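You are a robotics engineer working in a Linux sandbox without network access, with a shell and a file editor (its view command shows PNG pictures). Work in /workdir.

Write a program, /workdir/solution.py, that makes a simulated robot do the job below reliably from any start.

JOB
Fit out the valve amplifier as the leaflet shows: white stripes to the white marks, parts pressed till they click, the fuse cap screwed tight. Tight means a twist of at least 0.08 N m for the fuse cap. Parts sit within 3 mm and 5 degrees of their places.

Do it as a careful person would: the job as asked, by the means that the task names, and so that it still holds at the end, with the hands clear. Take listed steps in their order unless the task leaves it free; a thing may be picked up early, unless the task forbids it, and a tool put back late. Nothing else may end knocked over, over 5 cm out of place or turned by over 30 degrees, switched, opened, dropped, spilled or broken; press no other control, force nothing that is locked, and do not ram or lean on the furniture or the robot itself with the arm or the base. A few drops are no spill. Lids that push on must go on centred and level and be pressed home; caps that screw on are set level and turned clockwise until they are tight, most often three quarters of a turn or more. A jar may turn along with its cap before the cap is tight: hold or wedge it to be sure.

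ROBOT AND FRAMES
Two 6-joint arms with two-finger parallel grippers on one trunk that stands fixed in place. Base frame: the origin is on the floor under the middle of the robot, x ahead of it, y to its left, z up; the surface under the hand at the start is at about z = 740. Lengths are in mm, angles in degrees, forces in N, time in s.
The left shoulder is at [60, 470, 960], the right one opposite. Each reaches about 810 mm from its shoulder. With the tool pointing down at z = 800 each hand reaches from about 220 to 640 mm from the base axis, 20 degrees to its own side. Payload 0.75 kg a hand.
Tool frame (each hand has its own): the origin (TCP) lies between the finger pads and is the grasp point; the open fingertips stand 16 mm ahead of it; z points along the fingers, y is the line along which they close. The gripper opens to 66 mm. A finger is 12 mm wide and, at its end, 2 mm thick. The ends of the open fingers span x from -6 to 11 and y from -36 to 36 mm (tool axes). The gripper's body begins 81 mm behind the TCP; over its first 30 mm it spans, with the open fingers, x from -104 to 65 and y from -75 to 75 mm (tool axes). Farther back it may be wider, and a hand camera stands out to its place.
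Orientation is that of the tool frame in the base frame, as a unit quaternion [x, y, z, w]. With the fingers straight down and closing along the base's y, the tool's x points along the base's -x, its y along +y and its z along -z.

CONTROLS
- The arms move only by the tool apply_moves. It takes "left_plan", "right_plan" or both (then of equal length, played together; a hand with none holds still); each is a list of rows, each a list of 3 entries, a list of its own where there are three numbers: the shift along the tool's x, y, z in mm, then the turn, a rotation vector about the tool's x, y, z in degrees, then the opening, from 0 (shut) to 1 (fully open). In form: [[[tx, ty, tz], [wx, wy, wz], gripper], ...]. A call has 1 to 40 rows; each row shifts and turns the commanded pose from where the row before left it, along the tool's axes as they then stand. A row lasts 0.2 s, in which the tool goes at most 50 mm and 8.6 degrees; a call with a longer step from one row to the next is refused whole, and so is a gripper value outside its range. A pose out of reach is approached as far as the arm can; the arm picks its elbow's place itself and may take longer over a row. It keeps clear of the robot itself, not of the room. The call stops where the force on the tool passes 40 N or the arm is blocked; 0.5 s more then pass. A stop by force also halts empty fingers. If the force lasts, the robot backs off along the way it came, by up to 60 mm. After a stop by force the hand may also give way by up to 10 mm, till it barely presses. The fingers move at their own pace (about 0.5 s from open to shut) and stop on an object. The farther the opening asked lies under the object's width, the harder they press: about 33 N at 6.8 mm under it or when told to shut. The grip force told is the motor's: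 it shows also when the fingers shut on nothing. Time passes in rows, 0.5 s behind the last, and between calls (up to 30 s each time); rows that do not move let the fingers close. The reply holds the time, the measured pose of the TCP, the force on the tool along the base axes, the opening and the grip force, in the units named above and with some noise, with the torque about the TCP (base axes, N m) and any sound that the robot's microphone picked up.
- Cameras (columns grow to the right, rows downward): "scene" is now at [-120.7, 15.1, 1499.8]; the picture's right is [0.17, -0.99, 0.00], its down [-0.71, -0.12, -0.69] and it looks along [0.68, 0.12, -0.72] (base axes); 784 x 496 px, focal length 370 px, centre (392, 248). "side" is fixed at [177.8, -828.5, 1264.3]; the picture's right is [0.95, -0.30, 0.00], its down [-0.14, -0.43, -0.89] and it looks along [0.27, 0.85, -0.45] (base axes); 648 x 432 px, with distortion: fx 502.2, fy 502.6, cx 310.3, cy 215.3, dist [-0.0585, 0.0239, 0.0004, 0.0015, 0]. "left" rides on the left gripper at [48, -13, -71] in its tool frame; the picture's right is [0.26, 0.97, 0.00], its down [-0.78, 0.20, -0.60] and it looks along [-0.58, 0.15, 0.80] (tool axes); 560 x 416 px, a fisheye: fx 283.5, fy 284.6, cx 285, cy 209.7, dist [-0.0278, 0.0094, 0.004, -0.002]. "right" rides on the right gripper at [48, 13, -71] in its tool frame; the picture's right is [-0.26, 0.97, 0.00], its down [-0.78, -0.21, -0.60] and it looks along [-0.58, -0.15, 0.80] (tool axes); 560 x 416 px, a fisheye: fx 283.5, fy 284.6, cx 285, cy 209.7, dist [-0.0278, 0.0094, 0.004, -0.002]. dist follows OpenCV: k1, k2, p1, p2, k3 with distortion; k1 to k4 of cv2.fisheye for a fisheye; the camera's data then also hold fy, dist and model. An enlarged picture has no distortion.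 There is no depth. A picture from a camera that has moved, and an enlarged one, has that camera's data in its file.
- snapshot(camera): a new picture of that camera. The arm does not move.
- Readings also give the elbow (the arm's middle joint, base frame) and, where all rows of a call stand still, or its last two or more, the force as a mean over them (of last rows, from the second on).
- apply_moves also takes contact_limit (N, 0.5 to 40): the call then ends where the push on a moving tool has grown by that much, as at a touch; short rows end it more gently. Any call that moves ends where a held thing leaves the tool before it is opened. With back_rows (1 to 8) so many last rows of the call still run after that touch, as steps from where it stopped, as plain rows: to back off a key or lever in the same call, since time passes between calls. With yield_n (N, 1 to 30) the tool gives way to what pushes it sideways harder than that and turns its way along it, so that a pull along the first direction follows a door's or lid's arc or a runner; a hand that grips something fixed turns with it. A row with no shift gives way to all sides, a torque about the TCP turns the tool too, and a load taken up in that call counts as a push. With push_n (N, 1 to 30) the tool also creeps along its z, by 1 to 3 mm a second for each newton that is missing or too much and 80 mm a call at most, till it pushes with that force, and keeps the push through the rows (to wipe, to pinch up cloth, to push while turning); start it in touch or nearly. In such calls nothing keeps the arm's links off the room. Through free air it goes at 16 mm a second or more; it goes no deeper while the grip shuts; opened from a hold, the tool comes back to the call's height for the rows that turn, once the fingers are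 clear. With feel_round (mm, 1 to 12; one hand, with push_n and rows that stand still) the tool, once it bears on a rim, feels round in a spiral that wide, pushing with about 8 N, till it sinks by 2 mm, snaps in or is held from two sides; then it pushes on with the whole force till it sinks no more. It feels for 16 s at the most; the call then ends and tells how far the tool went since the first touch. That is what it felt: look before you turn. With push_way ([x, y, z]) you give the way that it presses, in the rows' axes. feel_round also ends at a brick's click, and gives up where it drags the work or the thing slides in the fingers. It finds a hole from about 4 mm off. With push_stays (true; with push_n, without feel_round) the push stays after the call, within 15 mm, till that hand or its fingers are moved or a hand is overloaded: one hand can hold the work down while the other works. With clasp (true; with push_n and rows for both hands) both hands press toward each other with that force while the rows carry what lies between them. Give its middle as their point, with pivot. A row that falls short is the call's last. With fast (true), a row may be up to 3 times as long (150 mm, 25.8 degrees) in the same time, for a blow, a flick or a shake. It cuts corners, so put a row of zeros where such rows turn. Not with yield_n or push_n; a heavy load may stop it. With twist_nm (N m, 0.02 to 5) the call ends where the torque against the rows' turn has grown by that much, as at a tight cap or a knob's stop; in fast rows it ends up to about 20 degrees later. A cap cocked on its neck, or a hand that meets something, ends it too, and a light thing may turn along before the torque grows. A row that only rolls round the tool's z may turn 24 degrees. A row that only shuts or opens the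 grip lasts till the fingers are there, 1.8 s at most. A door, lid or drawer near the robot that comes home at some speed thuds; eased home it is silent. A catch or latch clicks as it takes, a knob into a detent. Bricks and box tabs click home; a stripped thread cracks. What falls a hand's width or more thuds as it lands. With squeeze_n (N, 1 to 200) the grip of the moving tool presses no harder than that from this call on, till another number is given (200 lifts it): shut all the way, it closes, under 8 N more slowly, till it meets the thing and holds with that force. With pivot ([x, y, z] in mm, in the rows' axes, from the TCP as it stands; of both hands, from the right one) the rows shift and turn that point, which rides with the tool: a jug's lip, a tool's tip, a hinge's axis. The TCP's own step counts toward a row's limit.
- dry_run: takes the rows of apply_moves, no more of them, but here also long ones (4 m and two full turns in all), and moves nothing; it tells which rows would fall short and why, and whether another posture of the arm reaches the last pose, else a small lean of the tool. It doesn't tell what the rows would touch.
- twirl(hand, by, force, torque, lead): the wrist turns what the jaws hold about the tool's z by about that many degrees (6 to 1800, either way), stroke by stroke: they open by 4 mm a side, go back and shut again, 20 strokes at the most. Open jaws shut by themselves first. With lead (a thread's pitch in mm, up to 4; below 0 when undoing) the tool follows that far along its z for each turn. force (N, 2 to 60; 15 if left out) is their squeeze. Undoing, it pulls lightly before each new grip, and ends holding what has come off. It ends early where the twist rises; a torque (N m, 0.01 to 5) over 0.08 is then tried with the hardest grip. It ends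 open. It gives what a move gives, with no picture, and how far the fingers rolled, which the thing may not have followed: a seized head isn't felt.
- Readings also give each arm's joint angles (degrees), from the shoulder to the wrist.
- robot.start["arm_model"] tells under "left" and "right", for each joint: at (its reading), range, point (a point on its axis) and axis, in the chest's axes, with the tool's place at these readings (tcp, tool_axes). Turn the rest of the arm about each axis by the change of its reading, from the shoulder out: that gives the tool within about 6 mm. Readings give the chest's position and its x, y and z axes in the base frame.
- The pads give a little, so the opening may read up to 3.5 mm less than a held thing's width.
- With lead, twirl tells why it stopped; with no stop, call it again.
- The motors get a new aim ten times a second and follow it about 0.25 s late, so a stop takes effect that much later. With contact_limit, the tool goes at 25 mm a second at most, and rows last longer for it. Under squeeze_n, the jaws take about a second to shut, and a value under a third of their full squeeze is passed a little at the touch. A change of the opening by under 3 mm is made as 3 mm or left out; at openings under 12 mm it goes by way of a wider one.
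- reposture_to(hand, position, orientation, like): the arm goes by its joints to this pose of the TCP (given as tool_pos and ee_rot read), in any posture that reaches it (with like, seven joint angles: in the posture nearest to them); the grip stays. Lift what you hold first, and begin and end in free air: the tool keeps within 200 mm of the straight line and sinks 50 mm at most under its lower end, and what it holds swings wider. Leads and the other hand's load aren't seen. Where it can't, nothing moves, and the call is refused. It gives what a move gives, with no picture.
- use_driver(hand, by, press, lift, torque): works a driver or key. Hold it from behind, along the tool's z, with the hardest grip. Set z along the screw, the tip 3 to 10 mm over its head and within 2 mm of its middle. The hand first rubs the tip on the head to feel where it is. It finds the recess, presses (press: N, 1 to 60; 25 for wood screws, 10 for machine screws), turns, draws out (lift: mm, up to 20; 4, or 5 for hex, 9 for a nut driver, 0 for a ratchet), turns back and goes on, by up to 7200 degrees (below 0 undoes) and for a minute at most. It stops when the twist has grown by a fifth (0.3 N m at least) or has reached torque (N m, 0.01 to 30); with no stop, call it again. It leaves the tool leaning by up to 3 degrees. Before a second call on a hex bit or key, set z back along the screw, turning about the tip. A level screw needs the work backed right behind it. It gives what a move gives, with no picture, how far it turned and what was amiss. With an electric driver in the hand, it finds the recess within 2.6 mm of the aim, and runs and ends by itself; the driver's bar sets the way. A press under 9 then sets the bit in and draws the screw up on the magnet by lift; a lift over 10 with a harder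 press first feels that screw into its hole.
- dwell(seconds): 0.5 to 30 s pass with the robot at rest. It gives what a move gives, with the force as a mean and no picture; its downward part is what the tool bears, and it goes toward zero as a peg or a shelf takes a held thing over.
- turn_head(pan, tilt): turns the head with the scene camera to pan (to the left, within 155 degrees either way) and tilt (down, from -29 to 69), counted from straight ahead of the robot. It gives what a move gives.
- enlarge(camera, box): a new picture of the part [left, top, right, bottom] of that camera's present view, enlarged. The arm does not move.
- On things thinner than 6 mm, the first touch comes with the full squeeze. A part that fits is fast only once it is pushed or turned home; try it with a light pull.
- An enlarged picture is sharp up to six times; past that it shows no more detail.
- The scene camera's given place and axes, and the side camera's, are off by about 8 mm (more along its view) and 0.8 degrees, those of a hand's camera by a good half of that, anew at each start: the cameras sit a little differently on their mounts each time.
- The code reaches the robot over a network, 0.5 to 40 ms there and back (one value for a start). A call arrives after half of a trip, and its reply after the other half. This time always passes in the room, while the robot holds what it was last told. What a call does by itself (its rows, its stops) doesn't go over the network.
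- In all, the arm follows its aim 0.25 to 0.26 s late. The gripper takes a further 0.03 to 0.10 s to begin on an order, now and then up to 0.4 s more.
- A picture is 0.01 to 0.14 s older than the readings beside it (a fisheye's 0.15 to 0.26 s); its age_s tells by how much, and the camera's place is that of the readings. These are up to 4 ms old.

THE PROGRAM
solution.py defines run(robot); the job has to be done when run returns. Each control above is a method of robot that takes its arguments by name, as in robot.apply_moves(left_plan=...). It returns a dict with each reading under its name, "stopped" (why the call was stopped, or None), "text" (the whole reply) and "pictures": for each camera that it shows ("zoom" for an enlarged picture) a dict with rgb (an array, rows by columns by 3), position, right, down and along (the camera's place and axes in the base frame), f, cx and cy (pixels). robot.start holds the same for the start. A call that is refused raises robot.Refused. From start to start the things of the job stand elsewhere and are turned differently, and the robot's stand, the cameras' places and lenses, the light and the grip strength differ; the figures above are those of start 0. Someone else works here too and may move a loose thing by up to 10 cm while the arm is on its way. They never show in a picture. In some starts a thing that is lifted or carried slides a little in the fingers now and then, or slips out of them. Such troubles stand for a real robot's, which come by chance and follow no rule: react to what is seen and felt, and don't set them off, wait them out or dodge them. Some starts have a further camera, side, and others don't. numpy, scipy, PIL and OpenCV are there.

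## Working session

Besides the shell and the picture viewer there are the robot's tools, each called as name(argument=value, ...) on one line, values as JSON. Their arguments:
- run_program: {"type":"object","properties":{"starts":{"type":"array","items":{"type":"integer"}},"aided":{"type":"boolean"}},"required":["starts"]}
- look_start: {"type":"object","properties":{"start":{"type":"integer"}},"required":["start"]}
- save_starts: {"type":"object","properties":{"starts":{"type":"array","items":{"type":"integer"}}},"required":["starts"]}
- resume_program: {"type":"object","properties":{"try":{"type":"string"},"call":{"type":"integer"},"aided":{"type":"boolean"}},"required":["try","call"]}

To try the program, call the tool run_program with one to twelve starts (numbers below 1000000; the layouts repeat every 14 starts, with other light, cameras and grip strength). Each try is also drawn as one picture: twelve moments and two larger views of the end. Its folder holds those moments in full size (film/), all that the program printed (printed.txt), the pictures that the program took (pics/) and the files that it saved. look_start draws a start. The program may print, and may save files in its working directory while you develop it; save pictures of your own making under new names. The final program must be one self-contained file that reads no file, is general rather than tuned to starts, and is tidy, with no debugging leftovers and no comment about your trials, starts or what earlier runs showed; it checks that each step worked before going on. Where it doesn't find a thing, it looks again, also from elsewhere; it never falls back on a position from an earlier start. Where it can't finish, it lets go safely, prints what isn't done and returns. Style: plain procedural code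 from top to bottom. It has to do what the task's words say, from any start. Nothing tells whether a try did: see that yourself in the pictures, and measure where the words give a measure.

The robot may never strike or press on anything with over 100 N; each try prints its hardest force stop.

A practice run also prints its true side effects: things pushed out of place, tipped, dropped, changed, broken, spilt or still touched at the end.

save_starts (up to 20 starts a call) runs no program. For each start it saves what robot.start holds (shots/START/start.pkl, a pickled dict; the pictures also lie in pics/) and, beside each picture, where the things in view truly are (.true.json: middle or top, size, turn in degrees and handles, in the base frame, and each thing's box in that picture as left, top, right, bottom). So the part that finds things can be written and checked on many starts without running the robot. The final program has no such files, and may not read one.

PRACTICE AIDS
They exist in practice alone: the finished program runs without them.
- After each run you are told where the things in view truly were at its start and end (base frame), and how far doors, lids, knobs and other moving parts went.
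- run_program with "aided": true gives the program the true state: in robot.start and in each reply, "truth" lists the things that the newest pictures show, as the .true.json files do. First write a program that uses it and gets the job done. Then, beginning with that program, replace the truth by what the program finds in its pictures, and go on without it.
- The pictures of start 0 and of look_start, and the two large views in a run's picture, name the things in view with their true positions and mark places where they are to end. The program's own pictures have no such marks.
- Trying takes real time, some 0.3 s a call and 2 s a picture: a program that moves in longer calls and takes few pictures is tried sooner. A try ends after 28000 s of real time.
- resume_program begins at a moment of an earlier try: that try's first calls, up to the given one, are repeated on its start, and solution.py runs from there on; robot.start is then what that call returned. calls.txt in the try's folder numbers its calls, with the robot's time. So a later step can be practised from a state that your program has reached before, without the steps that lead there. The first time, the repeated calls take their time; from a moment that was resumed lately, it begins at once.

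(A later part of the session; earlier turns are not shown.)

```bash
cd /workdir; cat src/40_move.py src/45_look.py src/50_find.py
```

```text
# ---------------------------------------------------------------------------------------------
# Moving. Joint angles and poses are true ones (readings plus the calibrated offsets); the
# motors' aims run ahead of them by what friction, sag and a wanted push take up.
# ---------------------------------------------------------------------------------------------
state, world = Record(), Record()


class Trouble(Exception):
    """A step did not work."""


def note(reply):
    """Keep what a reply tells about the arms."""
    state.reading = reply
    state.heard += "".join(line for line in reply["text"].splitlines() if line.startswith("heard"))
    for hand, arm in arms.items():
        q = np.delete(np.array(reply[hand + "_joint angles"], float), 2)
        miss = reply[hand + "_tool_pos"] - forward(hand, q)[:3, 3]
        slopes = np.radians(1000 * jacobian(hand, q)[:, :3])
        arm.motors = q + slopes @ np.linalg.solve(slopes.T @ slopes + 4 * np.eye(3), miss)
        arm.width = reply[hand + "_gripper_width"]
    return reply


def true_joints(hand, motors, offsets):
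    load = shoulder_load(hand, motors)
    return motors + offsets[:6] + [0, offsets[6] * (load - 6), 0, 0, 0, 0]


def joints(hand):
    return true_joints(hand, arms[hand].motors, arms[hand].offsets)


def tool(hand):
    return forward(hand, joints(hand))


def reset_aim(hand):
    """Set the motors' aim to where the arm stands."""
    arm = arms[hand]
    arm.aim, arm.way = forward(hand, arm.motors + lead(hand, arm.motors, 0)), np.zeros(6)
    try:
        note(state.robot.reposture_to(hand=hand, position=arm.aim[:3, 3].tolist(),
                                      orientation=Rotation.from_matrix(arm.aim[:3, :3]).as_quat().tolist(),
                                      like=np.insert(arm.motors, 2, 0).tolist()))
    except state.robot.Refused:
        arm.aim = forward(hand, arm.motors)


def rows_to(arm, aim):
    """Rows from the arm's present aim to a new one, rounded as the robot rounds them."""
    start, rows = arm.aim, []
    step = inv(start) @ aim
    count = int(max(norm(step[:3, 3]) / 49, norm(turn_of(step)) / 8.5)) + 1
    for i in range(count):
        step = inv(arm.aim) @ between(start, aim, (i + 1) / count)
        slide, turn = np.round(step[:3, 3], 1), np.round(turn_of(step), 2)
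        arm.aim = arm.aim @ turned(turn, slide)
        rows.append([slide.tolist(), turn.tolist(), arm.opening / OPENING])
    return rows


def rows_along(hand, path, pushes=None):
    """Rows that take the joints along the path; pushes (rows of N m) are for the motors to add."""
    arm, rows = arms[hand], []
    last = joints(hand)
    for i, q in enumerate(path):
        arm.way = np.where(np.abs(q - last) > 0.02, np.sign(q - last), arm.way)
        motors = 2 * q - true_joints(hand, q, arm.offsets)
        motors += lead(hand, motors, arm.way) + arm.trim[(arm.way > 0).astype(int), range(6)]
        if pushes is not None:
            motors += pushes[i] / STIFFNESS
        rows += rows_to(arm, forward(hand, np.clip(motors, LOWEST + [1, 1, 1, 1, -9, 1], HIGHEST - 0.5)))
        last = q
    return rows


def play(plans, rest=1, **options):
    """Send the hands' rows, with so many rows of rest behind them; tell whether they ended at a twist."""
    length = max(len(rows) for rows in plans.values()) + rest
    for hand, rows in plans.items():
        rows += [[[0, 0, 0], [0, 0, 0], arms[hand].opening / OPENING]] * (length - len(rows))
    for first in range(0, length, 40):
        reply = note(state.robot.apply_moves(**{hand + "_plan": rows[first:first + 40]
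                                                for hand, rows in plans.items()}, **options))
        for hand in plans:
            if reply["stopped"] or f"{hand} hand out of reach" in reply["text"]:
                reset_aim(hand)
        if reply["stopped"]:
            if "torque grew" in reply["stopped"]:
                return True
            raise Trouble(f"a move was stopped ({reply['stopped']})")
    return False


def follow(paths, rest=1):
    """Move through free air along the hands' paths, and learn from where the joints come to rest."""
    before = {hand: joints(hand) for hand in paths}
    play({hand: rows_along(hand, path) for hand, path in paths.items()}, rest)
    for hand, path in paths.items():
        arm, short = arms[hand], path[-1] - joints(hand)
        moved = np.abs(path[-1] - before[hand]) > 0.03
        if rest and np.abs(short).max() < 2.5:
            arm.trim *= 1 if np.abs(path[-1] - before[hand]).max() < 15 else 0.6
            arm.trim[(arm.way > 0).astype(int), range(6)] += 0.5 * short * moved
            arm.trim = np.clip(arm.trim, -0.8, 0.8)


def paced(hand, corners, speed=40., spin=7.5):
    """Joint angles, one a row, along straight pieces in joint space, easing off at the end."""
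    fine = np.vstack([np.linspace(a, b, int(np.abs(b - a).max() / 3) + 2)[:-1]
                      for a, b in zip(corners, corners[1:])] + [corners[-1]])
    poses = [forward(hand, q) for q in fine]
    steps = [inv(a) @ b for a, b in zip(poses, poses[1:])]
    rows = np.cumsum([0] + [max(norm(s[:3, 3]) / speed, norm(turn_of(s)) / spin, 1e-6) for s in steps])
    marks = np.linspace(0, rows[-1], int(rows[-1]) + 2)[1:]
    if rows[-1] > 2:
        marks = np.r_[0.4, np.linspace(0.4, rows[-1] - 0.3, int(rows[-1]) + 1)[1:], rows[-1]]
    return np.column_stack([np.interp(marks, rows, fine[:, j]) for j in range(6)])


def line(hand, A, B, step):
    """Joint angles along the straight way of the tool from A to B."""
    count = int(max(norm(B[:3, 3] - A[:3, 3]) / step, norm(turn_of(inv(A) @ B)) / 6)) + 1
    path = posture(hand, np.array([between(A, B, (i + 1) / count) for i in range(count)]), 0.5)
    if np.isnan(path).any() or np.abs(np.diff(path, axis=0)).max(initial=0) > 60:
        raise Trouble("a place is out of reach")
    return path


def straight(hand, T, step=12., rest=1):
    """Move the tool straight to T, by so many millimetres a row."""
    follow({hand: line(hand, tool(hand), T, step)}, rest)


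def settle_at(hand, T, point=(0, 0, 0), within=0.8, tries=5):
    """Correct the tool's pose till a point of it is that near its place (its height matters less)."""
    for _ in range(tries):
        now = tool(hand)
        if norm((carry(now, point) - carry(T, point)) * [1, 1, 0.5]) < within and norm(turn_of(inv(now) @ T)) < 1:
            break
        straight(hand, T)


def grip(hand, opening, squeeze=200):
    arms[hand].opening = float(np.clip(opening, 0, OPENING))
    play({hand: []}, 1, squeeze_n=squeeze)
    return arms[hand].width


# ---------------------------------------------------------------------------------------------
# Looking, and calibrating the arms and cameras on the chassis and the fingers
# ---------------------------------------------------------------------------------------------
def told_pose(picture):
    u, _, vt = np.linalg.svd(np.column_stack([picture["right"], picture["down"], picture["along"]]))
    return frame(picture["position"], u @ vt)


def camera_pose(camera):
    return state.head if camera == "scene" else tool(camera) @ arms[camera].mount


def hand_solids(hand, T, width):
    return placed(T, PALM[hand] + finger_solids(width))


def look(camera, points):
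    """An enlarged picture that takes in the points."""
    lens = state.lenses[camera]
    q = carry(inv(camera_pose(camera)), points)
    if camera == "scene":
        flat = q[:, :2] / np.maximum(q[:, 2:], 1)
    else:
        off_axis = np.arctan2(norm(q[:, :2], axis=1), q[:, 2])[:, None]
        flat = unit(q[:, :2]) * off_axis * (1 + lens["dist"][0] * off_axis ** 2)
    size = np.array(lens["rgb"].shape[1::-1])
    pixels = np.clip(flat * lens["f"] + [lens["cx"], lens["cy"]], 0, size)
    shape = size if camera == "scene" else np.array([400, 400])
    half = shape / 2 * np.clip((np.ptp(pixels, axis=0) / shape).max(), 1 / 6, 1)
    middle = np.clip((pixels.min(0) + pixels.max(0)) / 2, half, size - half)
    box = np.round(np.r_[middle - half, middle + half]).astype(int).tolist()
    view = view_of(state.robot.enlarge(camera=camera, box=box)["pictures"]["zoom"], camera_pose(camera))
    for hand, arm in arms.items():
        solids = hand_solids(hand, tool(hand), arm.width)
        view.covers += solids[-4:] if hand == camera else solids + forearm_solids(hand, joints(hand))
    return view


def forearm_solids(hand, q):
    frames = links(hand, q)
    return placed(frames[2] @ ry(90), [FOREARM_SOLID]) + placed(frames[1], [UPPER_ARM_SOLID])


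FOREARM_SOLID, UPPER_ARM_SOLID = drum(38, -30, FOREARM + 30), drum(45, 0, UPPER_ARM)


def ball(centre, radius):
    return centre + radius * np.vstack([np.eye(3), -np.eye(3)])


def camera_sighting(view, outline, T, slide, swing, tries):
    """The camera's pose in the frame of a known thing that is about at T, with weights for it."""
    scale = np.array([slide] * 3 + [swing] * 3)
    found = fit([view], outline, T, freedom(view.camera, scale[:3], scale[3:]), tries)
    again = fit([view], outline, found.pose, freedom(view.camera, 3 * scale[:3], 3 * scale[3:]), 0)
    doubt = again.spread * np.outer(3 * scale, 3 * scale) + np.diag([0.3] * 3 + [0.08] * 3) ** 2
    return Record(camera=inv(again.pose) @ view.camera, score=again.score, support=again.support,
                  weights=np.linalg.cholesky(np.linalg.inv(doubt)).T)


def solve_calibration():
    """The joints' offsets, the cameras' mounts and the chassis' place that agree best with the sightings."""
    spread = np.r_[np.tile([1.2, 1, 1, 3, 2.5, 2.5, 0.06, 3.5, 3.5, 6, 0.45, 0.45, 0.45], 2), 30, 30, 5]

    def unpack(x):
        x = x * spread
        mounts = {hand: MOUNT[hand] @ turned(x[13 * i + 10:13 * i + 13], x[13 * i + 7:13 * i + 10])
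                  for i, hand in enumerate(HANDS)}
        return dict(zip(HANDS, (x[:7], x[13:20]))), mounts, state.first_chassis @ turned([0, 0, x[28]], [*x[26:28], 0])

    def misfit(x):
        offsets, mounts, chassis = unpack(x)
        rows = [x]
        for hand, motors, seen in state.sightings:
            camera = mounts[hand]
            if motors is not None:
                camera = inv(chassis) @ forward(hand, true_joints(hand, motors, offsets[hand])) @ camera
            miss = inv(seen.camera) @ camera
            rows.append(seen.weights @ np.r_[miss[:3, 3], turn_of(miss)])
        return np.concatenate(rows)

    result = least_squares(misfit, state.calibration, loss="soft_l1", f_scale=2, ftol=1e-4)
    state.calibration = result.x
    offsets, mounts, world.chassis = unpack(result.x)
    for hand, arm in arms.items():
        arm.offsets, arm.mount = offsets[hand], mounts[hand]
    return norm(result.fun[len(spread):].reshape(-1, 6), axis=1)


# ---------------------------------------------------------------------------------------------
# Finding the parts
# ---------------------------------------------------------------------------------------------
def plan_view(views, low, high, scale=4 / 3):
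    """Pictures taken from one place, joined and redrawn as a camera there sees the table that looks
    straight down; low and high are the corners (x, y) and scale the pixels to a millimetre."""
    eye = views[0].camera[:3, 3]
    size = np.round((np.array(high) - low) * scale).astype(int)
    picture = {"f": scale * (eye[2] - LYING), "cx": (eye[0] - low[0]) * scale, "cy": (high[1] - eye[1]) * scale}
    grid = np.stack(np.meshgrid(low[0] + (np.arange(size[0]) + 0.5) / scale,
                                high[1] - (np.arange(size[1]) + 0.5) / scale, [LYING]), -1)[:, :, 0]
    total, weights = np.zeros(grid.shape, np.float32), np.zeros(grid.shape[:2], np.float32)
    for view in views:
        pixels = project(view, grid)
        weight = np.clip(np.minimum(pixels, view.size - pixels).min(-1) / 20, 1e-4, 1)
        total += sample(view.raw, pixels) * weight[..., None]
        weights += weight
    plan = view_of({**picture, "rgb": total / weights[..., None]}, frame(eye) @ rx(180))
    plan.free = (weights > 0.05).astype(np.float32)
    cover_up(plan, views[0].covers)
    return plan


def cover_up(plan, solids):
    """Leave the solids' places in a plan view, with their edges, out of the search."""
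    for solid in solids:
        if (solid.points[:, 2] < plan.camera[2, 3] - 20).all():
            corners = cv2.convexHull(np.round(project(plan, solid.points)).astype(np.int32))
            cv2.fillConvexPoly(plan.free, corners, 0)
            cv2.polylines(plan.free, [corners], True, 0, 4)


def soft(value, zero, one):
    return np.clip((value - zero) / (one - zero), 0, 1)


def disc(radius):
    return cv2.getStructuringElement(cv2.MORPH_ELLIPSE, (2 * radius + 1, 2 * radius + 1))


def colours(view):
    """For each colour that the parts have, how much (0 to 1) each pixel is of it."""
    if "colours" not in view.maps:
        r, g, b = np.log(view.rgb + 8).transpose(2, 0, 1)
        light = view.rgb.mean(2) / (np.percentile(view.rgb[::4, ::4].mean(2), (60, 85)) * (1, 0.7)).max()
        green, blue = soft(g - np.maximum(r, b), 0.06, 0.2), soft(b - np.maximum(r, g), 0.25, 0.5)
        plain = soft(np.maximum(np.maximum(r, g), b) - np.minimum(np.minimum(r, g), b), 0.45, 0.28)
        grey = plain * (1 - green)
        smooth = cv2.GaussianBlur(g, (0, 0), 2)
        shaded = soft(np.hypot(*np.gradient(smooth)), 0.002, 0.007)
        view.maps["colours"] = {
            "blue": blue, "yellow": soft(np.minimum(r, g) - b, 0.6, 0.9) * soft(r - g, 0.55, 0.4),
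            "rust": soft(r - g, 0.35, 0.6) * soft(g - b, 0, 0.18), "dark": soft(light, 0.68, 0.45) * grey,
            "grey": grey * soft(light, 0.4, 0.6), "glass": plain * soft(light, 1, 0.8) * soft(light, 0.25, 0.4),
            "shaded": cv2.blur(shaded, (5, 5)), "pale": grey * soft(light, 1.2, 1.45), "green": green,
            "mark": cv2.dilate(soft(cv2.morphologyEx(b, cv2.MORPH_TOPHAT, disc(3)), 0.15, 0.35) * plain, disc(9))}
    return view.maps["colours"]


def paint_points(kind, T, eye):
    """For each of the part's colours, points in its middle that should show it."""
    across = unit(np.cross(T[:3, 2], eye - T[:3, 3]))
    return [(colour, np.array([T[:3, 3] + z * T[:3, 2] + s * half * across
                               for z in np.linspace(z0, z1, 5) for s in (-1, 0, 1)]))
            for colour, z0, z1, half in kind.paint]


def paint_score(plan, kind, T):
    score = 1
    for colour, points in paint_points(kind, T, plan.camera[:3, 3]):
        pixels = project(plan, points)
        seen = inside(plan, pixels) * sample(plan.free, pixels)
        score *= 0.1 + 0.9 * (sample(colours(plan)[colour], pixels) @ seen) / max(seen.sum(), 5)
    return score ** (1 / len(kind.paint))


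def resting(kind, stance, x, y, yaw):
    """The pose of a part whose middle is over x, y."""
    if stance == "lying":
        return shift(x, y, MAT + 0.95 * kind.radius) @ rz(yaw) @ ry(90) @ shift(z=-kind.height / 2)
    return shift(x, y, MAT + 1.15 * kind.pins) @ rz(yaw)


def slid_sum(layers, cells, weights, rows, columns, border):
    """The weighted sum of the layers' values at the cells, for every shift in rows and columns."""
    total = np.zeros((len(rows), len(columns)), np.float32)
    for layer, (i, j), weight in zip(layers, np.clip(cells, -border, border) + border, weights):
        total += weight * layer[rows[0] + j:rows[-1] + 1 + j, columns[0] + i:columns[-1] + 1 + i]
    return total


def rough_places(plan, kind, stance, count, cell=4, border=60):
    """The likeliest poses of a part in a plan view, by sliding its outline and colours over it."""
    eye = plan.camera[:3, 3]
    shrink = lambda image: np.pad(cv2.blur(image, (cell, cell))[cell // 2::cell, cell // 2::cell], border)
    free = shrink(plan.free)
    edges = np.pad(edge_maps(plan, cell), [(0, 0)] + [(border - 1, border - 1)] * 2) * free + 0.1 * (1 - free)
    paints = {colour: shrink(colours(plan)[colour] * plan.free) for colour, *_ in kind.paint}
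    height, width = np.array(edges.shape[1:]) - 2 * border
    blocks = lambda n: np.array_split(np.arange(n), int(n * cell / max(0.22 * plan.f, 55)) + 1)
    yaws = range(0, 360, 10) if stance == "lying" else range(0, 180, 10) if kind is COVER else [0]
    score = np.zeros((len(yaws), height, width), np.float32)
    whole = Record(**{**vars(plan), "free": None, "size": plan.size + 2000, "centre": plan.centre + 1000})
    level = carry(resting(kind, stance, 0, 0, 0), Z * kind.height / 2)[2]
    for rows, columns in itertools.product(blocks(height), blocks(width)):
        pixel = np.array([columns.mean(), rows.mean()]) * cell + cell // 2
        around = np.s_[rows[0] + border - 15:rows[-1] + border + 15, columns[0] + border - 15:columns[-1] + border + 15]
        if any((layer[around] > 0.4).sum() < 3 for layer in paints.values()):
            continue
        for k, yaw in enumerate(yaws):
            T = resting(kind, stance, *on_level(plan, pixel, level)[:2], yaw)
            to_cells = lambda pixels: np.round((pixels - pixel) / cell).astype(int)
            traced = trace(whole, kind.outline, T, np.zeros((1, 6)))
            edge = slid_sum([edges[i] for i in edge_layers(traced)], to_cells(traced.pixels - 1000),
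                            traced.weight / traced.weight.sum(), rows, columns, border)
            for colour, points in paint_points(kind, T, eye):
                edge = edge * (0.1 + slid_sum([paints[colour]] * 15, to_cells(project(plan, points)), [0.06] * 15,
                                              rows, columns, border)) ** (1 / len(kind.paint))
            score[k, rows[0]:rows[-1] + 1, columns[0]:columns[-1] + 1] = edge
    places = []
    for _ in range(count):
        k, j, i = np.unravel_index(score.argmax(), score.shape)
        if score[k, j, i] > 0.02:
            x, y, _ = on_level(plan, np.array([i, j]) * cell + cell // 2, level)
            places.append(resting(kind, stance, x, y, yaws[k]))
        score[np.arange(k - 3, k + 4) % len(yaws), max(j - 4, 0):j + 5, max(i - 4, 0):i + 5] = -1
    return places


def middle_of(kind, T):
    return carry(T, Z * kind.height / 2)


def leeway(kind, stance, T, slide, rise, swing=7):
    """How a part at rest may differ from the pose T."""
    middle = middle_of(kind, T)
    if stance == "lying":
        return freedom(frame(middle) @ rz(heading(T[:3, 2])), (slide, slide, rise), (0, 6, swing))
    lean = 5 if kind.pins else 1 if kind is FUSE else 0
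    return freedom(frame(middle), (slide, slide, rise), (lean, lean, swing * (kind is COVER)))


def floor_under(point):
    return MAT if any((np.abs(carry(inv(T), point)[:2]) < (160, 140)).all() for T in world.trays) else TABLE


def matched(view, kind, stance, T, tries=0, slide=4, rise=None):
    """The part as it fits a view near T, with scores of 0 to 1 for its edges alone and with its colours."""
    found = fit([view], kind.outline, T, leeway(kind, stance, T, slide, rise or 1.2 + 1.3 * (stance == "lying")), tries)
    whole = kind.outline(carry(inv(found.pose), view.camera[:3, 3]))[:, 9].sum()
    edges = min(found.score, found.support / (0.6 * whole))
    return Record(kind=kind, stance=stance, pose=found.pose, edges=edges, score=edges * paint_score(view, kind, found.pose))


def on_its_floor(plan, kind, T):
    """The pose T, which is meant for a mat, moved along the line of sight to what the part rests on."""
    ray = middle_of(kind, T) - plan.camera[:3, 3]
    return shift(*ray * (floor_under(middle_of(kind, T)) - MAT) / ray[2]) @ T


def solids_of(part):
    return placed(part.pose, part.kind.solids)


def overlaps(part, others):
    axis = carry(part.pose, np.outer(np.linspace(0.15, 0.85, 6) * part.kind.height, Z))
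    return any(depth_outside(solids_of(other)[0], axis).min() < 0.3 * part.kind.radius for other in others)


def candidates(plan, kind, count):
    """Parts of a kind that the plan view may show, the likeliest first."""
    found = []
    for stance in ("lying", "standing") if kind in LONG else ("standing",):
        places = [on_its_floor(plan, kind, T) for T in rough_places(plan, kind, stance, count)]
        if stance == "standing" and kind.pins:
            places = [T for T in places if norm(world.stands[0][:, :2] - T[:2, 3], axis=1).min() < 25]
        if kind is FUSE:
            places = [resting(kind, stance, *world.stands[1][0, :2], 0)]
        quick = sorted([(matched(plan, kind, stance, T), T) for T in places], key=lambda pair: -pair[0].score)
        found += [part for part, _ in quick]
        found += [matched(plan, kind, stance, T, 4) for part, T in quick[:count // 2] if part.score > 0.1]
    return sorted(found, key=lambda part: -part.score)


def largest_patch(mask):
    """The pixels of the largest patch in a mask."""
    count, labels, sizes, _ = cv2.connectedComponentsWithStats(mask.astype(np.uint8))
    if count < 2:
        raise Trouble("a thing is not in view")
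    return np.argwhere(labels == 1 + sizes[1:, 4].argmax())[:, ::-1]


def find_trays(plan):
    """The two trays and their ring stands."""
    mat = cv2.morphologyEx((colours(plan)["green"] > 0.5).astype(np.uint8), cv2.MORPH_OPEN, disc(9))
    mat = cv2.morphologyEx(mat, cv2.MORPH_CLOSE, disc(16))
    left = np.arange(len(mat))[:, None] < project(plan, world.chassis[:3, 3])[1]
    trays = []
    for half, stands, former in ((left, STANDS, world.trays[:1]), (~left, FUSE_STAND, world.trays[1:])):
        (x, y), _, turn = cv2.minAreaRect(on_level(plan, largest_patch(mat * half)[::7], MAT)[:, :2].astype(np.float32))
        edges = tray_edges(stands)
        guesses = [shift(x, y, MAT) @ rz(turn + quarter) for quarter in (0, 90, 180, 270)] + former
        found = [fit([plan], lambda eye: edges, T, freedom(T, (6, 6, 0), (0, 0, 2))) for T in guesses]
        trays.append(max(found, key=lambda f: f.support).pose)
    world.trays, world.stands, world.tray_solids = trays, [], []
    for T, stands in zip(trays, (STANDS, FUSE_STAND)):
        world.stands.append(carry(T, [(x, y, 0) for x, y, *_ in stands]))
        solids = placed(T, TRAY_SOLIDS + [drum(r, 0, h, (x, y)) for x, y, r, _, h in stands])
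        world.tray_solids += solids
        cover_up(plan, solids[1:5] + solids[5:] * (stands is STANDS))


def find_parts(plan, wanted):
    """The loose parts (so many of each kind) in a plan view."""
    parts = []
    for kind in SEARCH_ORDER:
        own = []
        for part in candidates(plan, kind, 6 + 3 * wanted.count(kind)) if kind in wanted else []:
            taken = parts + own + [other for other in world.refuted if other.kind is kind]
            if len(own) < wanted.count(kind) and part.score > 0.2 and not overlaps(part, taken):
                own.append(part)
        cover_up(plan, [solids_of(part)[0] for part in own])
        parts += own
    return parts
```

```bash
cd /workdir; cat src/55_room.py src/60_plan.py
```

```text
# ---------------------------------------------------------------------------------------------
# Keeping clear. What is on the table is a map of heights, also kept grown by several margins.
# ---------------------------------------------------------------------------------------------
MAP_CORNER, MAP_SIZE = np.array([100, -700]), np.array([850, 1450])
MARGINS = (0, 1, 2, 3, 5, 8, 12, 20)
PALM_POINTS = {hand: np.vstack([skin(hull(s.points + 5 * np.sign(s.points - s.middle)), 20) for s in PALM[hand]])
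               for hand in HANDS}
FINGER_POINTS = np.array([(x, y, z) for z in (16.5, 13, 9, 4, -2, -9, -17, -26, -36, -48, -60)
                          for sizes in [[np.interp(-z, -FINGER[:, 0], column) for column in FINGER.T]]
                          for x in np.linspace(*sizes[1:3], 3) for y in sizes[3:]])
HOME = {hand: posture(hand, shift(270, -SIDE[hand] * 500, 1030) @ rz(SIDE[hand] * 10) @ DOWN) for hand in HANDS}


def chassis_solids():
    return placed(world.chassis, CHASSIS_SOLIDS + [solid for part in world.fitted for solid in solids_of(part)])


def map_room(*left_out):
    """Draw the maps of heights anew, without some loose parts."""
    top = np.full(MAP_SIZE, TABLE, np.float32)
    loose = [solid for part in world.loose if part not in left_out for solid in solids_of(part)]
    for solid in chassis_solids() + world.tray_solids + world.backdrop + loose:
        low, high = (np.clip(corner[:2] - MAP_CORNER + extra, 0, MAP_SIZE).astype(int)
                     for corner, extra in ((solid.points.min(0), 0), (solid.points.max(0), 2)))
        x, y = (np.arange(low[i], high[i]) + MAP_CORNER[i] for i in (0, 1))
        a, b, c, d = solid.planes.T
        c = np.where(np.abs(c) < 1e-6, 1e-6, c)
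        levels = -(x[:, None, None] * a + y[:, None] * b + d) / c
        above, below = levels[..., c > 0].min(-1), levels[..., c < 0].max(-1)
        patch = top[low[0]:high[0], low[1]:high[1]]
        patch[:] = np.maximum(patch, np.where(above >= below, above, 0))
    world.heights = [top]
    for margin in range(1, MARGINS[-1] + 1):
        top = cv2.dilate(top, disc(1) if margin % 2 else np.ones((3, 3), np.uint8)) + np.float32(0.4)
        world.heights += [top] if margin in MARGINS else []


def clearance(points):
    """For each set of points, the widest margin that it keeps, or minus how deep it sinks in."""
    cells = np.clip(np.round(points[..., :2] - MAP_CORNER).astype(int), 0, MAP_SIZE - 1)
    cells, z = cells[..., 0] * MAP_SIZE[1] + cells[..., 1], points[..., 2]
    room = np.minimum((z - world.heights[0].ravel()[cells]).min(-1), 0)
    for margin, heights in zip(MARGINS[1:], world.heights[1:]):
        free = room >= 0
        room[free] = np.where((z[free] > heights.ravel()[cells[free]]).all(-1), margin, room[free])
    return room


def crowding(room):
    """The cost of so small a clearance."""
    return np.interp(room, [-12, -4, 0, 1, 2, 3, 5, 8], [60, 16, 5, 3, 1.8, 1, 0.3, 0])


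def hand_points(hand, width):
    finger = FINGER_POINTS + [0, width / 2, 0]
    return np.vstack([finger, finger * [1, -1, 1], PALM_POINTS[hand]])


def arm_points(hand, q, width, load=None):
    """Points of the hand, of what it holds and round the forearm."""
    frames = links(hand, q)
    held = [carry(frames[-1] @ load.pose, load.kind.points)] if load else []
    return np.vstack([carry(frames[-1], hand_points(hand, width)), *held, carry(frames[2] @ ry(90), FOREARM_POINTS)])


FOREARM_POINTS = np.vstack([ring_points(42, z, 8) for z in range(0, 340, 30)])


def arm_solids(hand, q, width, load=None):
    T = forward(hand, q)
    return hand_solids(hand, T, width) + forearm_solids(hand, q) + (placed(T, solids_of(load)) if load else [])


def way_is_free(hand, corners, width, load, others):
    """Whether the arm keeps clear of the table's things, the trunk and some other solids along the way."""
    path = np.vstack([corners[0], paced(hand, corners, 20, 5)])
    points = np.array([arm_points(hand, q, width, load) for q in path])
    travelled = np.r_[0, np.cumsum(norm(np.diff(points[:, :len(FINGER_POINTS)], axis=0), axis=2).max(1))]
    away = np.array([travelled, travelled[-1] - travelled])
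    for kept, wanted in ((clearance(points), 20), (gap(points[:, ::2], others), 35)):
        if (kept < np.minimum((kept[[0, -1], None] + 0.1 * away - 4).min(0), wanted)).any():
            return False
    ahead = points[:, :-len(FOREARM_POINTS), 0].min(1)
    return ahead.min() > min(60, ahead[0] - 5, ahead[-1] - 5)


def raised(hand, q, height):
    """The posture with the tool so much higher, and nearer to the shoulder if need be."""
    T = shift(z=height) @ forward(hand, q)
    inward = unit((SHOULDER[hand] - T[:3, 3]) * [1, 1, 0])
    found = posture(hand, np.array([shift(*inward * d) @ T for d in range(0, 100, 10)]))
    return next((p for p in found if np.abs(p - q).max() < 70), q)


def travel(hand, goal, rest=1):
    """Take the arm to a posture by a free way."""
    if np.isnan(goal).any():
        raise Trouble("a place is out of reach")
    start, arm, other = joints(hand), arms[hand], arms[OTHER[hand]]
    others = arm_solids(OTHER[hand], joints(OTHER[hand]), other.width, other.load)
    ways = [[raised(hand, start, a), raised(hand, goal, b)] for a, b in
            ((0, 0), (50, 0), (0, 50), (60, 60), (120, 50), (50, 120), (130, 130), (200, 200))]
    ways += [[raised(hand, start, a), HOME[hand], raised(hand, goal, a)] for a in (0, 70, 150)]
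    chance = np.random.default_rng(0)
    for height in np.tile([0, 70, 140], 25):
        via = (start + goal) / 2 + chance.normal(size=6) * [25, 20, 20, 35, 20, 50]
        via = np.clip(via, LOWEST + [9, 9, 30, 9, 14, 9], HIGHEST - 9)
        ways.append([raised(hand, start, height), via, raised(hand, goal, height)])
    for way in ways:
        if way_is_free(hand, [start, *way, goal], arm.width, arm.load, others):
            return follow({hand: paced(hand, [start, *way, goal])}, rest)
    raise Trouble("there is no free way for the arm")


def park(*hands):
    for hand in hands:
        if np.abs(joints(hand) - HOME[hand]).max() > 5:
            travel(hand, HOME[hand])


def withdraw(hand, height=40):
    """Take the hand straight up, or else back, as far as it reaches."""
    T = tool(hand)
    for goal in (shift(z=height) @ T, shift(z=height / 2) @ T @ shift(z=-height / 2), T @ shift(z=-height)):
        if np.abs(posture(hand, goal, 1) - joints(hand)).max() < 50:
            return straight(hand, goal, 10, 0)


# ---------------------------------------------------------------------------------------------
# Choosing grasps. A grasp is the tool's pose in a part's frame, with the pads on the part's axis
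# at some height, tilted from "straight down the axis" about the line along which they close.
# ---------------------------------------------------------------------------------------------
# For each kind: the height of the grasp that fits it, those that leave room for that grasp, and others.
GRIPS = {LARGE: (62, (36, 30, 11), (44, 53, 62)), BROWN: (57, (32, 27, 11), (41, 50, 60)),
         SMALL: (45, (18, 13, 8), (25, 33, 42)), CAPACITOR: (47, (20, 13), (28, 37, 46)),
         SCREEN: (62, (38, 33, 43), (22, 54)), GREY_KNOB: (12.5,), BLACK_KNOB: (12.5,), CAP: (15,), COVER: (40,),
         FUSE: (31,)}
SPINS = {COVER: (0, 180), **{kind: range(0, 360, 30) for kind in (CAPACITOR, SCREEN, CAP, FUSE)}}


def width_at(kind, height):
    return 2 * np.interp(height, *np.array(kind.profile).T[::-1])


def grasps(heights, tilts, turns, depths=(8,)):
    """Rows of height, tilt, turn and depth (of the part's axis along the tool's z), and their poses."""
    poses = (np.array([shift(z=h) for h in heights])[:, None, None, None]
             @ np.array([rz(turn) for turn in turns])[:, None]
             @ np.array([ry(tilt) @ DOWN for tilt in tilts])[:, None, None]
             @ np.array([shift(-PAD[0], 0, -depth) for depth in depths]))
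    return np.array(list(itertools.product(heights, tilts, turns, depths)), float), poses.reshape(-1, 4, 4)


def pose_costs(hand, poses, width, ways):
    """The cost of working at each of the tool's poses, which it comes to and leaves by the ways (shifts)."""
    q = posture(hand, poses)
    cost = strain(q)
    for way in ways:
        far = posture(hand, way(poses), 2)
        cost[~(np.abs(far - q).max(-1) < 60)] = np.inf
    able = np.isfinite(cost)
    if able.any():
        cost[able] += crowding(clearance(carry(poses[able], hand_points(hand, width))))
    return cost


def best_pose(hand, poses, extra, width, ways):
    """The index and the cost of the cheapest of the poses, each of which costs so much extra."""
    least = extra + strain(posture(hand, poses))
    order, best = np.argsort(least)[:(least < 40).sum()], (0, np.inf)
    for first in range(0, len(order), 400):
        batch = order[first:first + 400]
        if least[batch[0]] >= best[1]:
            break
        cost = extra[batch] + pose_costs(hand, poses[batch], width, ways)
        best = min(best, (batch[cost.argmin()], cost.min()), key=lambda pair: pair[1])
    return best


def lifted(height):
    return lambda poses: shift(z=height) @ poses


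def backed(distance):
    return lambda poses: poses @ shift(z=-distance)


def seat_costs(hand, job, holds):
    """The cost of fitting a job's part with each of the grasps."""
    width = width_at(job.kind, GRIPS[job.kind][0]) + 7
    tilt = atan2(holds[:, 2, 0], -holds[:, 2, 2])
    cost = pose_costs(hand, world.chassis @ job.pose @ holds, width, [lifted(job.rims[0] + 25)])
    return cost + (tilt / 18) ** 2 + np.maximum(tilt, 0) / 10 + np.where(np.abs(tilt) > 56, np.inf, 0)


def seat_grasps(hand, job):
    """The grasps with which a hand can fit a job's part, and their costs, cheapest first."""
    _, holds = grasps([GRIPS[job.kind][0]], range(-48, 49, 6), (90, 270) if job.kind is COVER else range(0, 360, 15))
    cost = seat_costs(hand, job, holds)
    order = np.argsort(cost)[:(cost < 15).sum()]
    return holds[order], cost[order]


def spun(kind, holds):
    """For each grasp, all that are as good as it on a part that looks the same when turned."""
    return np.array([rz(spin) for spin in SPINS.get(kind, [0])]) @ holds[:, None]


def cheapest(options):
    return min((option for option in options if option.cost < 40), key=lambda option: option.cost, default=None)


def pick_options(hand, part, holds, extra, width, aside=0, **more):
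    """The best of the grasps (which cost so much extra and lie so far aside) with the fingers opened more and less."""
    poses, options = part.pose @ holds, []
    extra = extra + np.nan_to_num(np.abs(posture(hand, poses) - joints(hand)).max(-1)) / 250
    for room in (12, 7) if len(holds) else ():
        opening = min(width + room, OPENING)
        tight = np.interp(room / 2 - np.abs(aside), (-2.5, 0.5, 3.5, 6), (7, 2.5, 0.7, 0))
        i, cost = best_pose(hand, poses, extra + tight, opening, [backed(25), lifted(30)])
        options.append(Record(hand=hand, part=part, hold=holds[i], cost=cost, opening=opening, width=width, **more))
    return options


def leaning(kind, holds, cost):
    """The grasps, and for the cover, which tips into line as the fingers shut, those that lean sideways."""
    leans = np.array([0, -6, 6, -12, 12] if kind is COVER else [0])
    tips = np.array([shift(*PAD) @ rx(lean) @ shift(*-PAD) for lean in leans])
    return (holds[:, None] @ tips).reshape(-1, 4, 4), (cost[:, None] + np.abs(leans) / 3).ravel()


def picks_to_fit(hand, part, seats):
    """Picks of a standing part with the grasps (and their costs) by which the hand can fit it."""
    holds, cost = spun(part.kind, seats[0][:80]), seats[1][:80]
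    holds, cost = leaning(part.kind, holds.reshape(-1, 4, 4), np.repeat(cost, holds.shape[1]))
    return pick_options(hand, part, holds, cost, width_at(part.kind, GRIPS[part.kind][0]), fits=True)


def picks_to_move(hand, part):
    """Picks of any part that is only to be set down elsewhere."""
    if part.kind in LONG:
        return picks_across(hand, part, 0)
    height = GRIPS[part.kind][0]
    rows, holds = grasps([height], range(-48, 49, 6), (90, 270) if part.kind is COVER else range(0, 360, 15))
    holds, cost = leaning(part.kind, holds, ((rows[:, 1] + 24) / 18) ** 2)
    return pick_options(hand, part, holds, cost, width_at(part.kind, height), fits=False)


def picks_across(hand, part, again=7):
    """Picks of a long part across its body; again: the cost of one that leaves the other hand no room at its top."""
    up, lying = heading(part.pose[2, :3]), part.stance == "lying"
    tilts = [s * tilt for tilt in range(40, 141, 10) for s in (-1, 1)]
    turns = [up + side + flip for side in range(-51, 52, 3) for flip in (0, 180)] if lying else range(0, 360, 20)
    asides = np.array([0, -3, 3, -6, 6] if lying else [0])
    nudges = np.array([rz(up) @ shift(y=aside) @ rz(-up) for aside in asides])
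    _, low, high = GRIPS[part.kind]
    options = []
    for rank, height in enumerate(low + high):
        rows, holds = grasps([height], tilts, turns, (6, 10, 13))
        poses = part.pose @ holds
        tilt, slope = np.abs(rows[:, 1]), 90 - acos(np.abs(poses[:, 2, 1]))
        passable = (height in low) & (tilt > 75) & ((tilt < 105) | (part.kind is not SCREEN))
        extra = (((tilt - 95) / 35) ** 2 + (slope / 22) ** 2 + np.interp(rows[:, 3], (6, 10, 13), (0, 0.4, 2))
                 + again * ~passable + 0.3 * rank)
        able = (poses[:, 2, 2] < -0.3) & np.isfinite(strain(posture(hand, poses, 0)))
        options += pick_options(hand, part, (nudges[:, None] @ holds[able]).reshape(-1, 4, 4),
                                np.tile(extra[able], len(asides)), width_at(part.kind, height),
                                np.repeat(asides, able.sum()), fits=False)
    return options


def best_pick(parts, choose, *left_out):
    """The cheapest way to pick up one of the parts; choose(hand, part) tells the ways there are."""
    options = []
    for part in parts:
        map_room(part, *left_out)
        options += [option for hand in HANDS for option in choose(hand, part)]
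    map_room()
    return cheapest(options)


def best_push(hand, part, way):
    """The pose from which shut fingertips best push a lying part sideways by a shift, and its cost."""
    middle, radius = middle_of(part.kind, part.pose), width_at(part.kind, part.kind.height / 2) / 2
    rows = np.array(list(itertools.product((0, 15, 30), range(0, 60, 10), range(0, 360, 30), (-20, 0, 20))))
    poses = np.array([aimed(hand, middle - (radius * cos(rise) + 3) * unit(way) + radius * sin(rise) * Z, *lean)
                      for rise, *lean in rows]) @ shift(*-TIP)
    map_room(part)
    later = pose_costs(hand, shift(*way) @ poses, 0, [lifted(30)])
    later += 3 * crowding(clearance(carry(shift(*way + 3 * Z) @ part.pose, part.kind.points)[None]))
    map_room()
    i, cost = best_pose(hand, poses, later / 2 + rows[:, 0] / 30, 0, [lifted(25), backed(25)])
    return poses[i], cost


def free_rests(kind, keep_off):
    """Poses in which a part can rest on the table or a mat with room round it."""
    edges = np.vstack([carry(T, TRAY_SOLIDS[0].points) for T in world.trays])[:, 1]
    places = np.array([shift(x, y, floor_under((x, y, 0))) for x in range(290, 640, 25)
                       for y in np.arange(edges.min() + 50, edges.max() - 50, 25)])
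    stance = shift(z=kind.radius) @ ry(90) @ shift(z=-kind.height / 2) if kind in LONG else np.eye(4)
    rests = (places[:, None] @ np.array([rz(yaw) @ stance for yaw in range(0, 360, 30)])).reshape(-1, 4, 4)
    ground = carry(rests, kind.points[::2])
    ground[..., 2] = np.repeat(places[:, 2, 3], 12)[:, None] + 10
    free = clearance(ground) >= 20
    for solid in keep_off:
        free[free] = gap(ground[free], [solid]) > 15
    return rests[free]


def best_rest(hand, job, keep_off):
    """Where the hand had best set its load down: if for a job, where a hand can pick it up and fit it."""
    load = arms[hand].load
    rests = free_rests(load.kind, keep_off)
    extra = norm(rests[:, :2, 3] - tool(hand)[:2, 3], axis=1) / 200
    if load.kind in LONG:
        on_table = rests[:, 2, 3] < TABLE + load.kind.radius + 1
        extra += 4 * on_table + np.maximum(norm(rests[:, :2, 3] - SHOULDER[hand][:2], axis=1) - 500, 0) / 30
        slants = np.array([0, 20, 35, 50])        # held by its top, it is let down foot first
        tips = [shift(load.kind.radius, 0, -load.kind.pins / 2) @ ry(-slant) @ shift(-load.kind.radius, 0, load.kind.pins / 2)
                @ rz(spin - heading(load.pose[2, :3])) for slant in slants for spin in (0, 180)]
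        rests, extra = (rests[:, None] @ tips).reshape(-1, 4, 4), (extra[:, None] + np.repeat(slants, 2) / 5).ravel()
    elif job:
        later = np.full(len(rests), np.inf)
        for taker in HANDS:
            holds, costs = seat_grasps(taker, job)
            spare = grasps(GRIPS[job.kind], range(-48, 1, 6), [90])[1]      # to move it once more
            holds, costs = np.vstack([holds, spare]), np.r_[costs, np.full(len(spare), costs.min(initial=50) + 12)]
            for i in np.unique(holds[:, 2, 0].round(2), return_index=True)[1]:
                cost = pose_costs(taker, rests @ holds[i], min(load.width + 12, OPENING), [backed(25), lifted(30)])
                later = np.minimum(later, cost + costs[i])
        extra += np.minimum(later, 25)
    i, cost = best_pose(hand, rests @ inv(load.pose), extra, min(load.width + 12, OPENING), [lifted(30)])
    if cost > 40:
        raise Trouble(f"there is no place for the {load.kind.name}")
    return rests[i]


ORIENTATIONS = np.array([frame((0, 0, 0), R) for R in Rotation.random(1500, random_state=1).as_matrix()])


def hands_apart(giver, relative, way_in, opening):
    """The least gap between the hands while one comes to a pose in the other's frame and the other backs off."""
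    width = arms[giver].width
    taker = hand_points(OTHER[giver], opening)
    coming = np.array([shift(*way_in * d) @ relative for d in (0, 20, 45)])
    staying = np.array([shift(z=d) @ relative for d in (0, 20, 45)])
    return min(gap(carry(coming, taker), hand_solids(giver, np.eye(4), width)).min(),
               gap(carry(staying, taker), hand_solids(giver, np.eye(4), width + 12)).min())


def meeting(giver, relative, way_in, target):
    """The best pose of the giver's tool for a handover after which the other arm goes to a posture."""
    taker, load = OTHER[giver], arms[giver].load
    middle = middle_of(load.kind, load.pose)
    places = np.array([shift(x, y, z) for x in (330, 420) for y in (-60, 40, 140) for z in (1010, 1090)])
    poses = (places[:, None] @ ORIENTATIONS @ shift(*-middle)).reshape(-1, 4, 4)
    poses = poses[np.isfinite(strain(posture(giver, poses)))]
    cost, close, apart = 0, {}, {}
    for hand, here, off, near in ((giver, poses, poses @ shift(z=-60), joints(giver)),
                                  (taker, poses @ relative, poses @ shift(*way_in * 55) @ relative, target)):
        q, far = close[hand], apart[hand] = posture(hand, here), posture(hand, off)
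        cost = cost + strain(q) + strain(far) + np.nan_to_num((np.abs(q - near) + 3 * np.abs(q - far)).max(-1)) / 120
    for i in np.argsort(cost)[:min(25, (cost < 12).sum())]:
        points = {hand: arm_points(hand, close[hand][i], OPENING, arms[hand].load) for hand in HANDS}
        solids = {hand: arm_solids(hand, close[hand][i], OPENING) + placed(poses[i], solids_of(load)) for hand in HANDS}
        if all(clearance(points[hand][None] - 25 * Z)[0] >= 20 and points[hand][:, 0].min() > 60
               and gap(points[hand], forearm_solids(OTHER[hand], close[OTHER[hand]][i])) > 30
               and way_is_free(hand, [apart[hand][i], HOME[hand]], OPENING, None, solids[OTHER[hand]]) for hand in HANDS):
            return poses[i], cost[i]
    return None, np.inf


def plan_handover(giver, job):
    """The best way to pass the held part into a grasp with which the other hand can fit it."""
    taker, load = OTHER[giver], arms[giver].load
    width = width_at(job.kind, GRIPS[job.kind][0])
    opening, way_in, options, tried = min(width + 14, OPENING), load.pose[:3, 2], [], []
    for hold, seat_cost in zip(*seat_grasps(taker, job)):
        if options and (len(options) > 7 or seat_cost > cheapest(options).cost - 1):
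            break
        if any(np.allclose(hold, variant) for variant in tried):
            continue
        variants = spun(job.kind, hold[None])[0]
        rooms = np.array([hands_apart(giver, load.pose @ variant, way_in, opening) for variant in variants])
        tried += list(variants)
        for i in np.argsort(-rooms)[:min(3, (rooms > 1.5).sum())]:
            pose, cost = meeting(giver, load.pose @ variants[i], way_in, posture(taker, world.chassis @ job.pose @ hold))
            if pose is not None:
                options.append(Record(pose=pose, hold=variants[i], opening=opening, width=width,
                                      cost=seat_cost + cost + crowding(rooms[i])))
    return cheapest(options)
```

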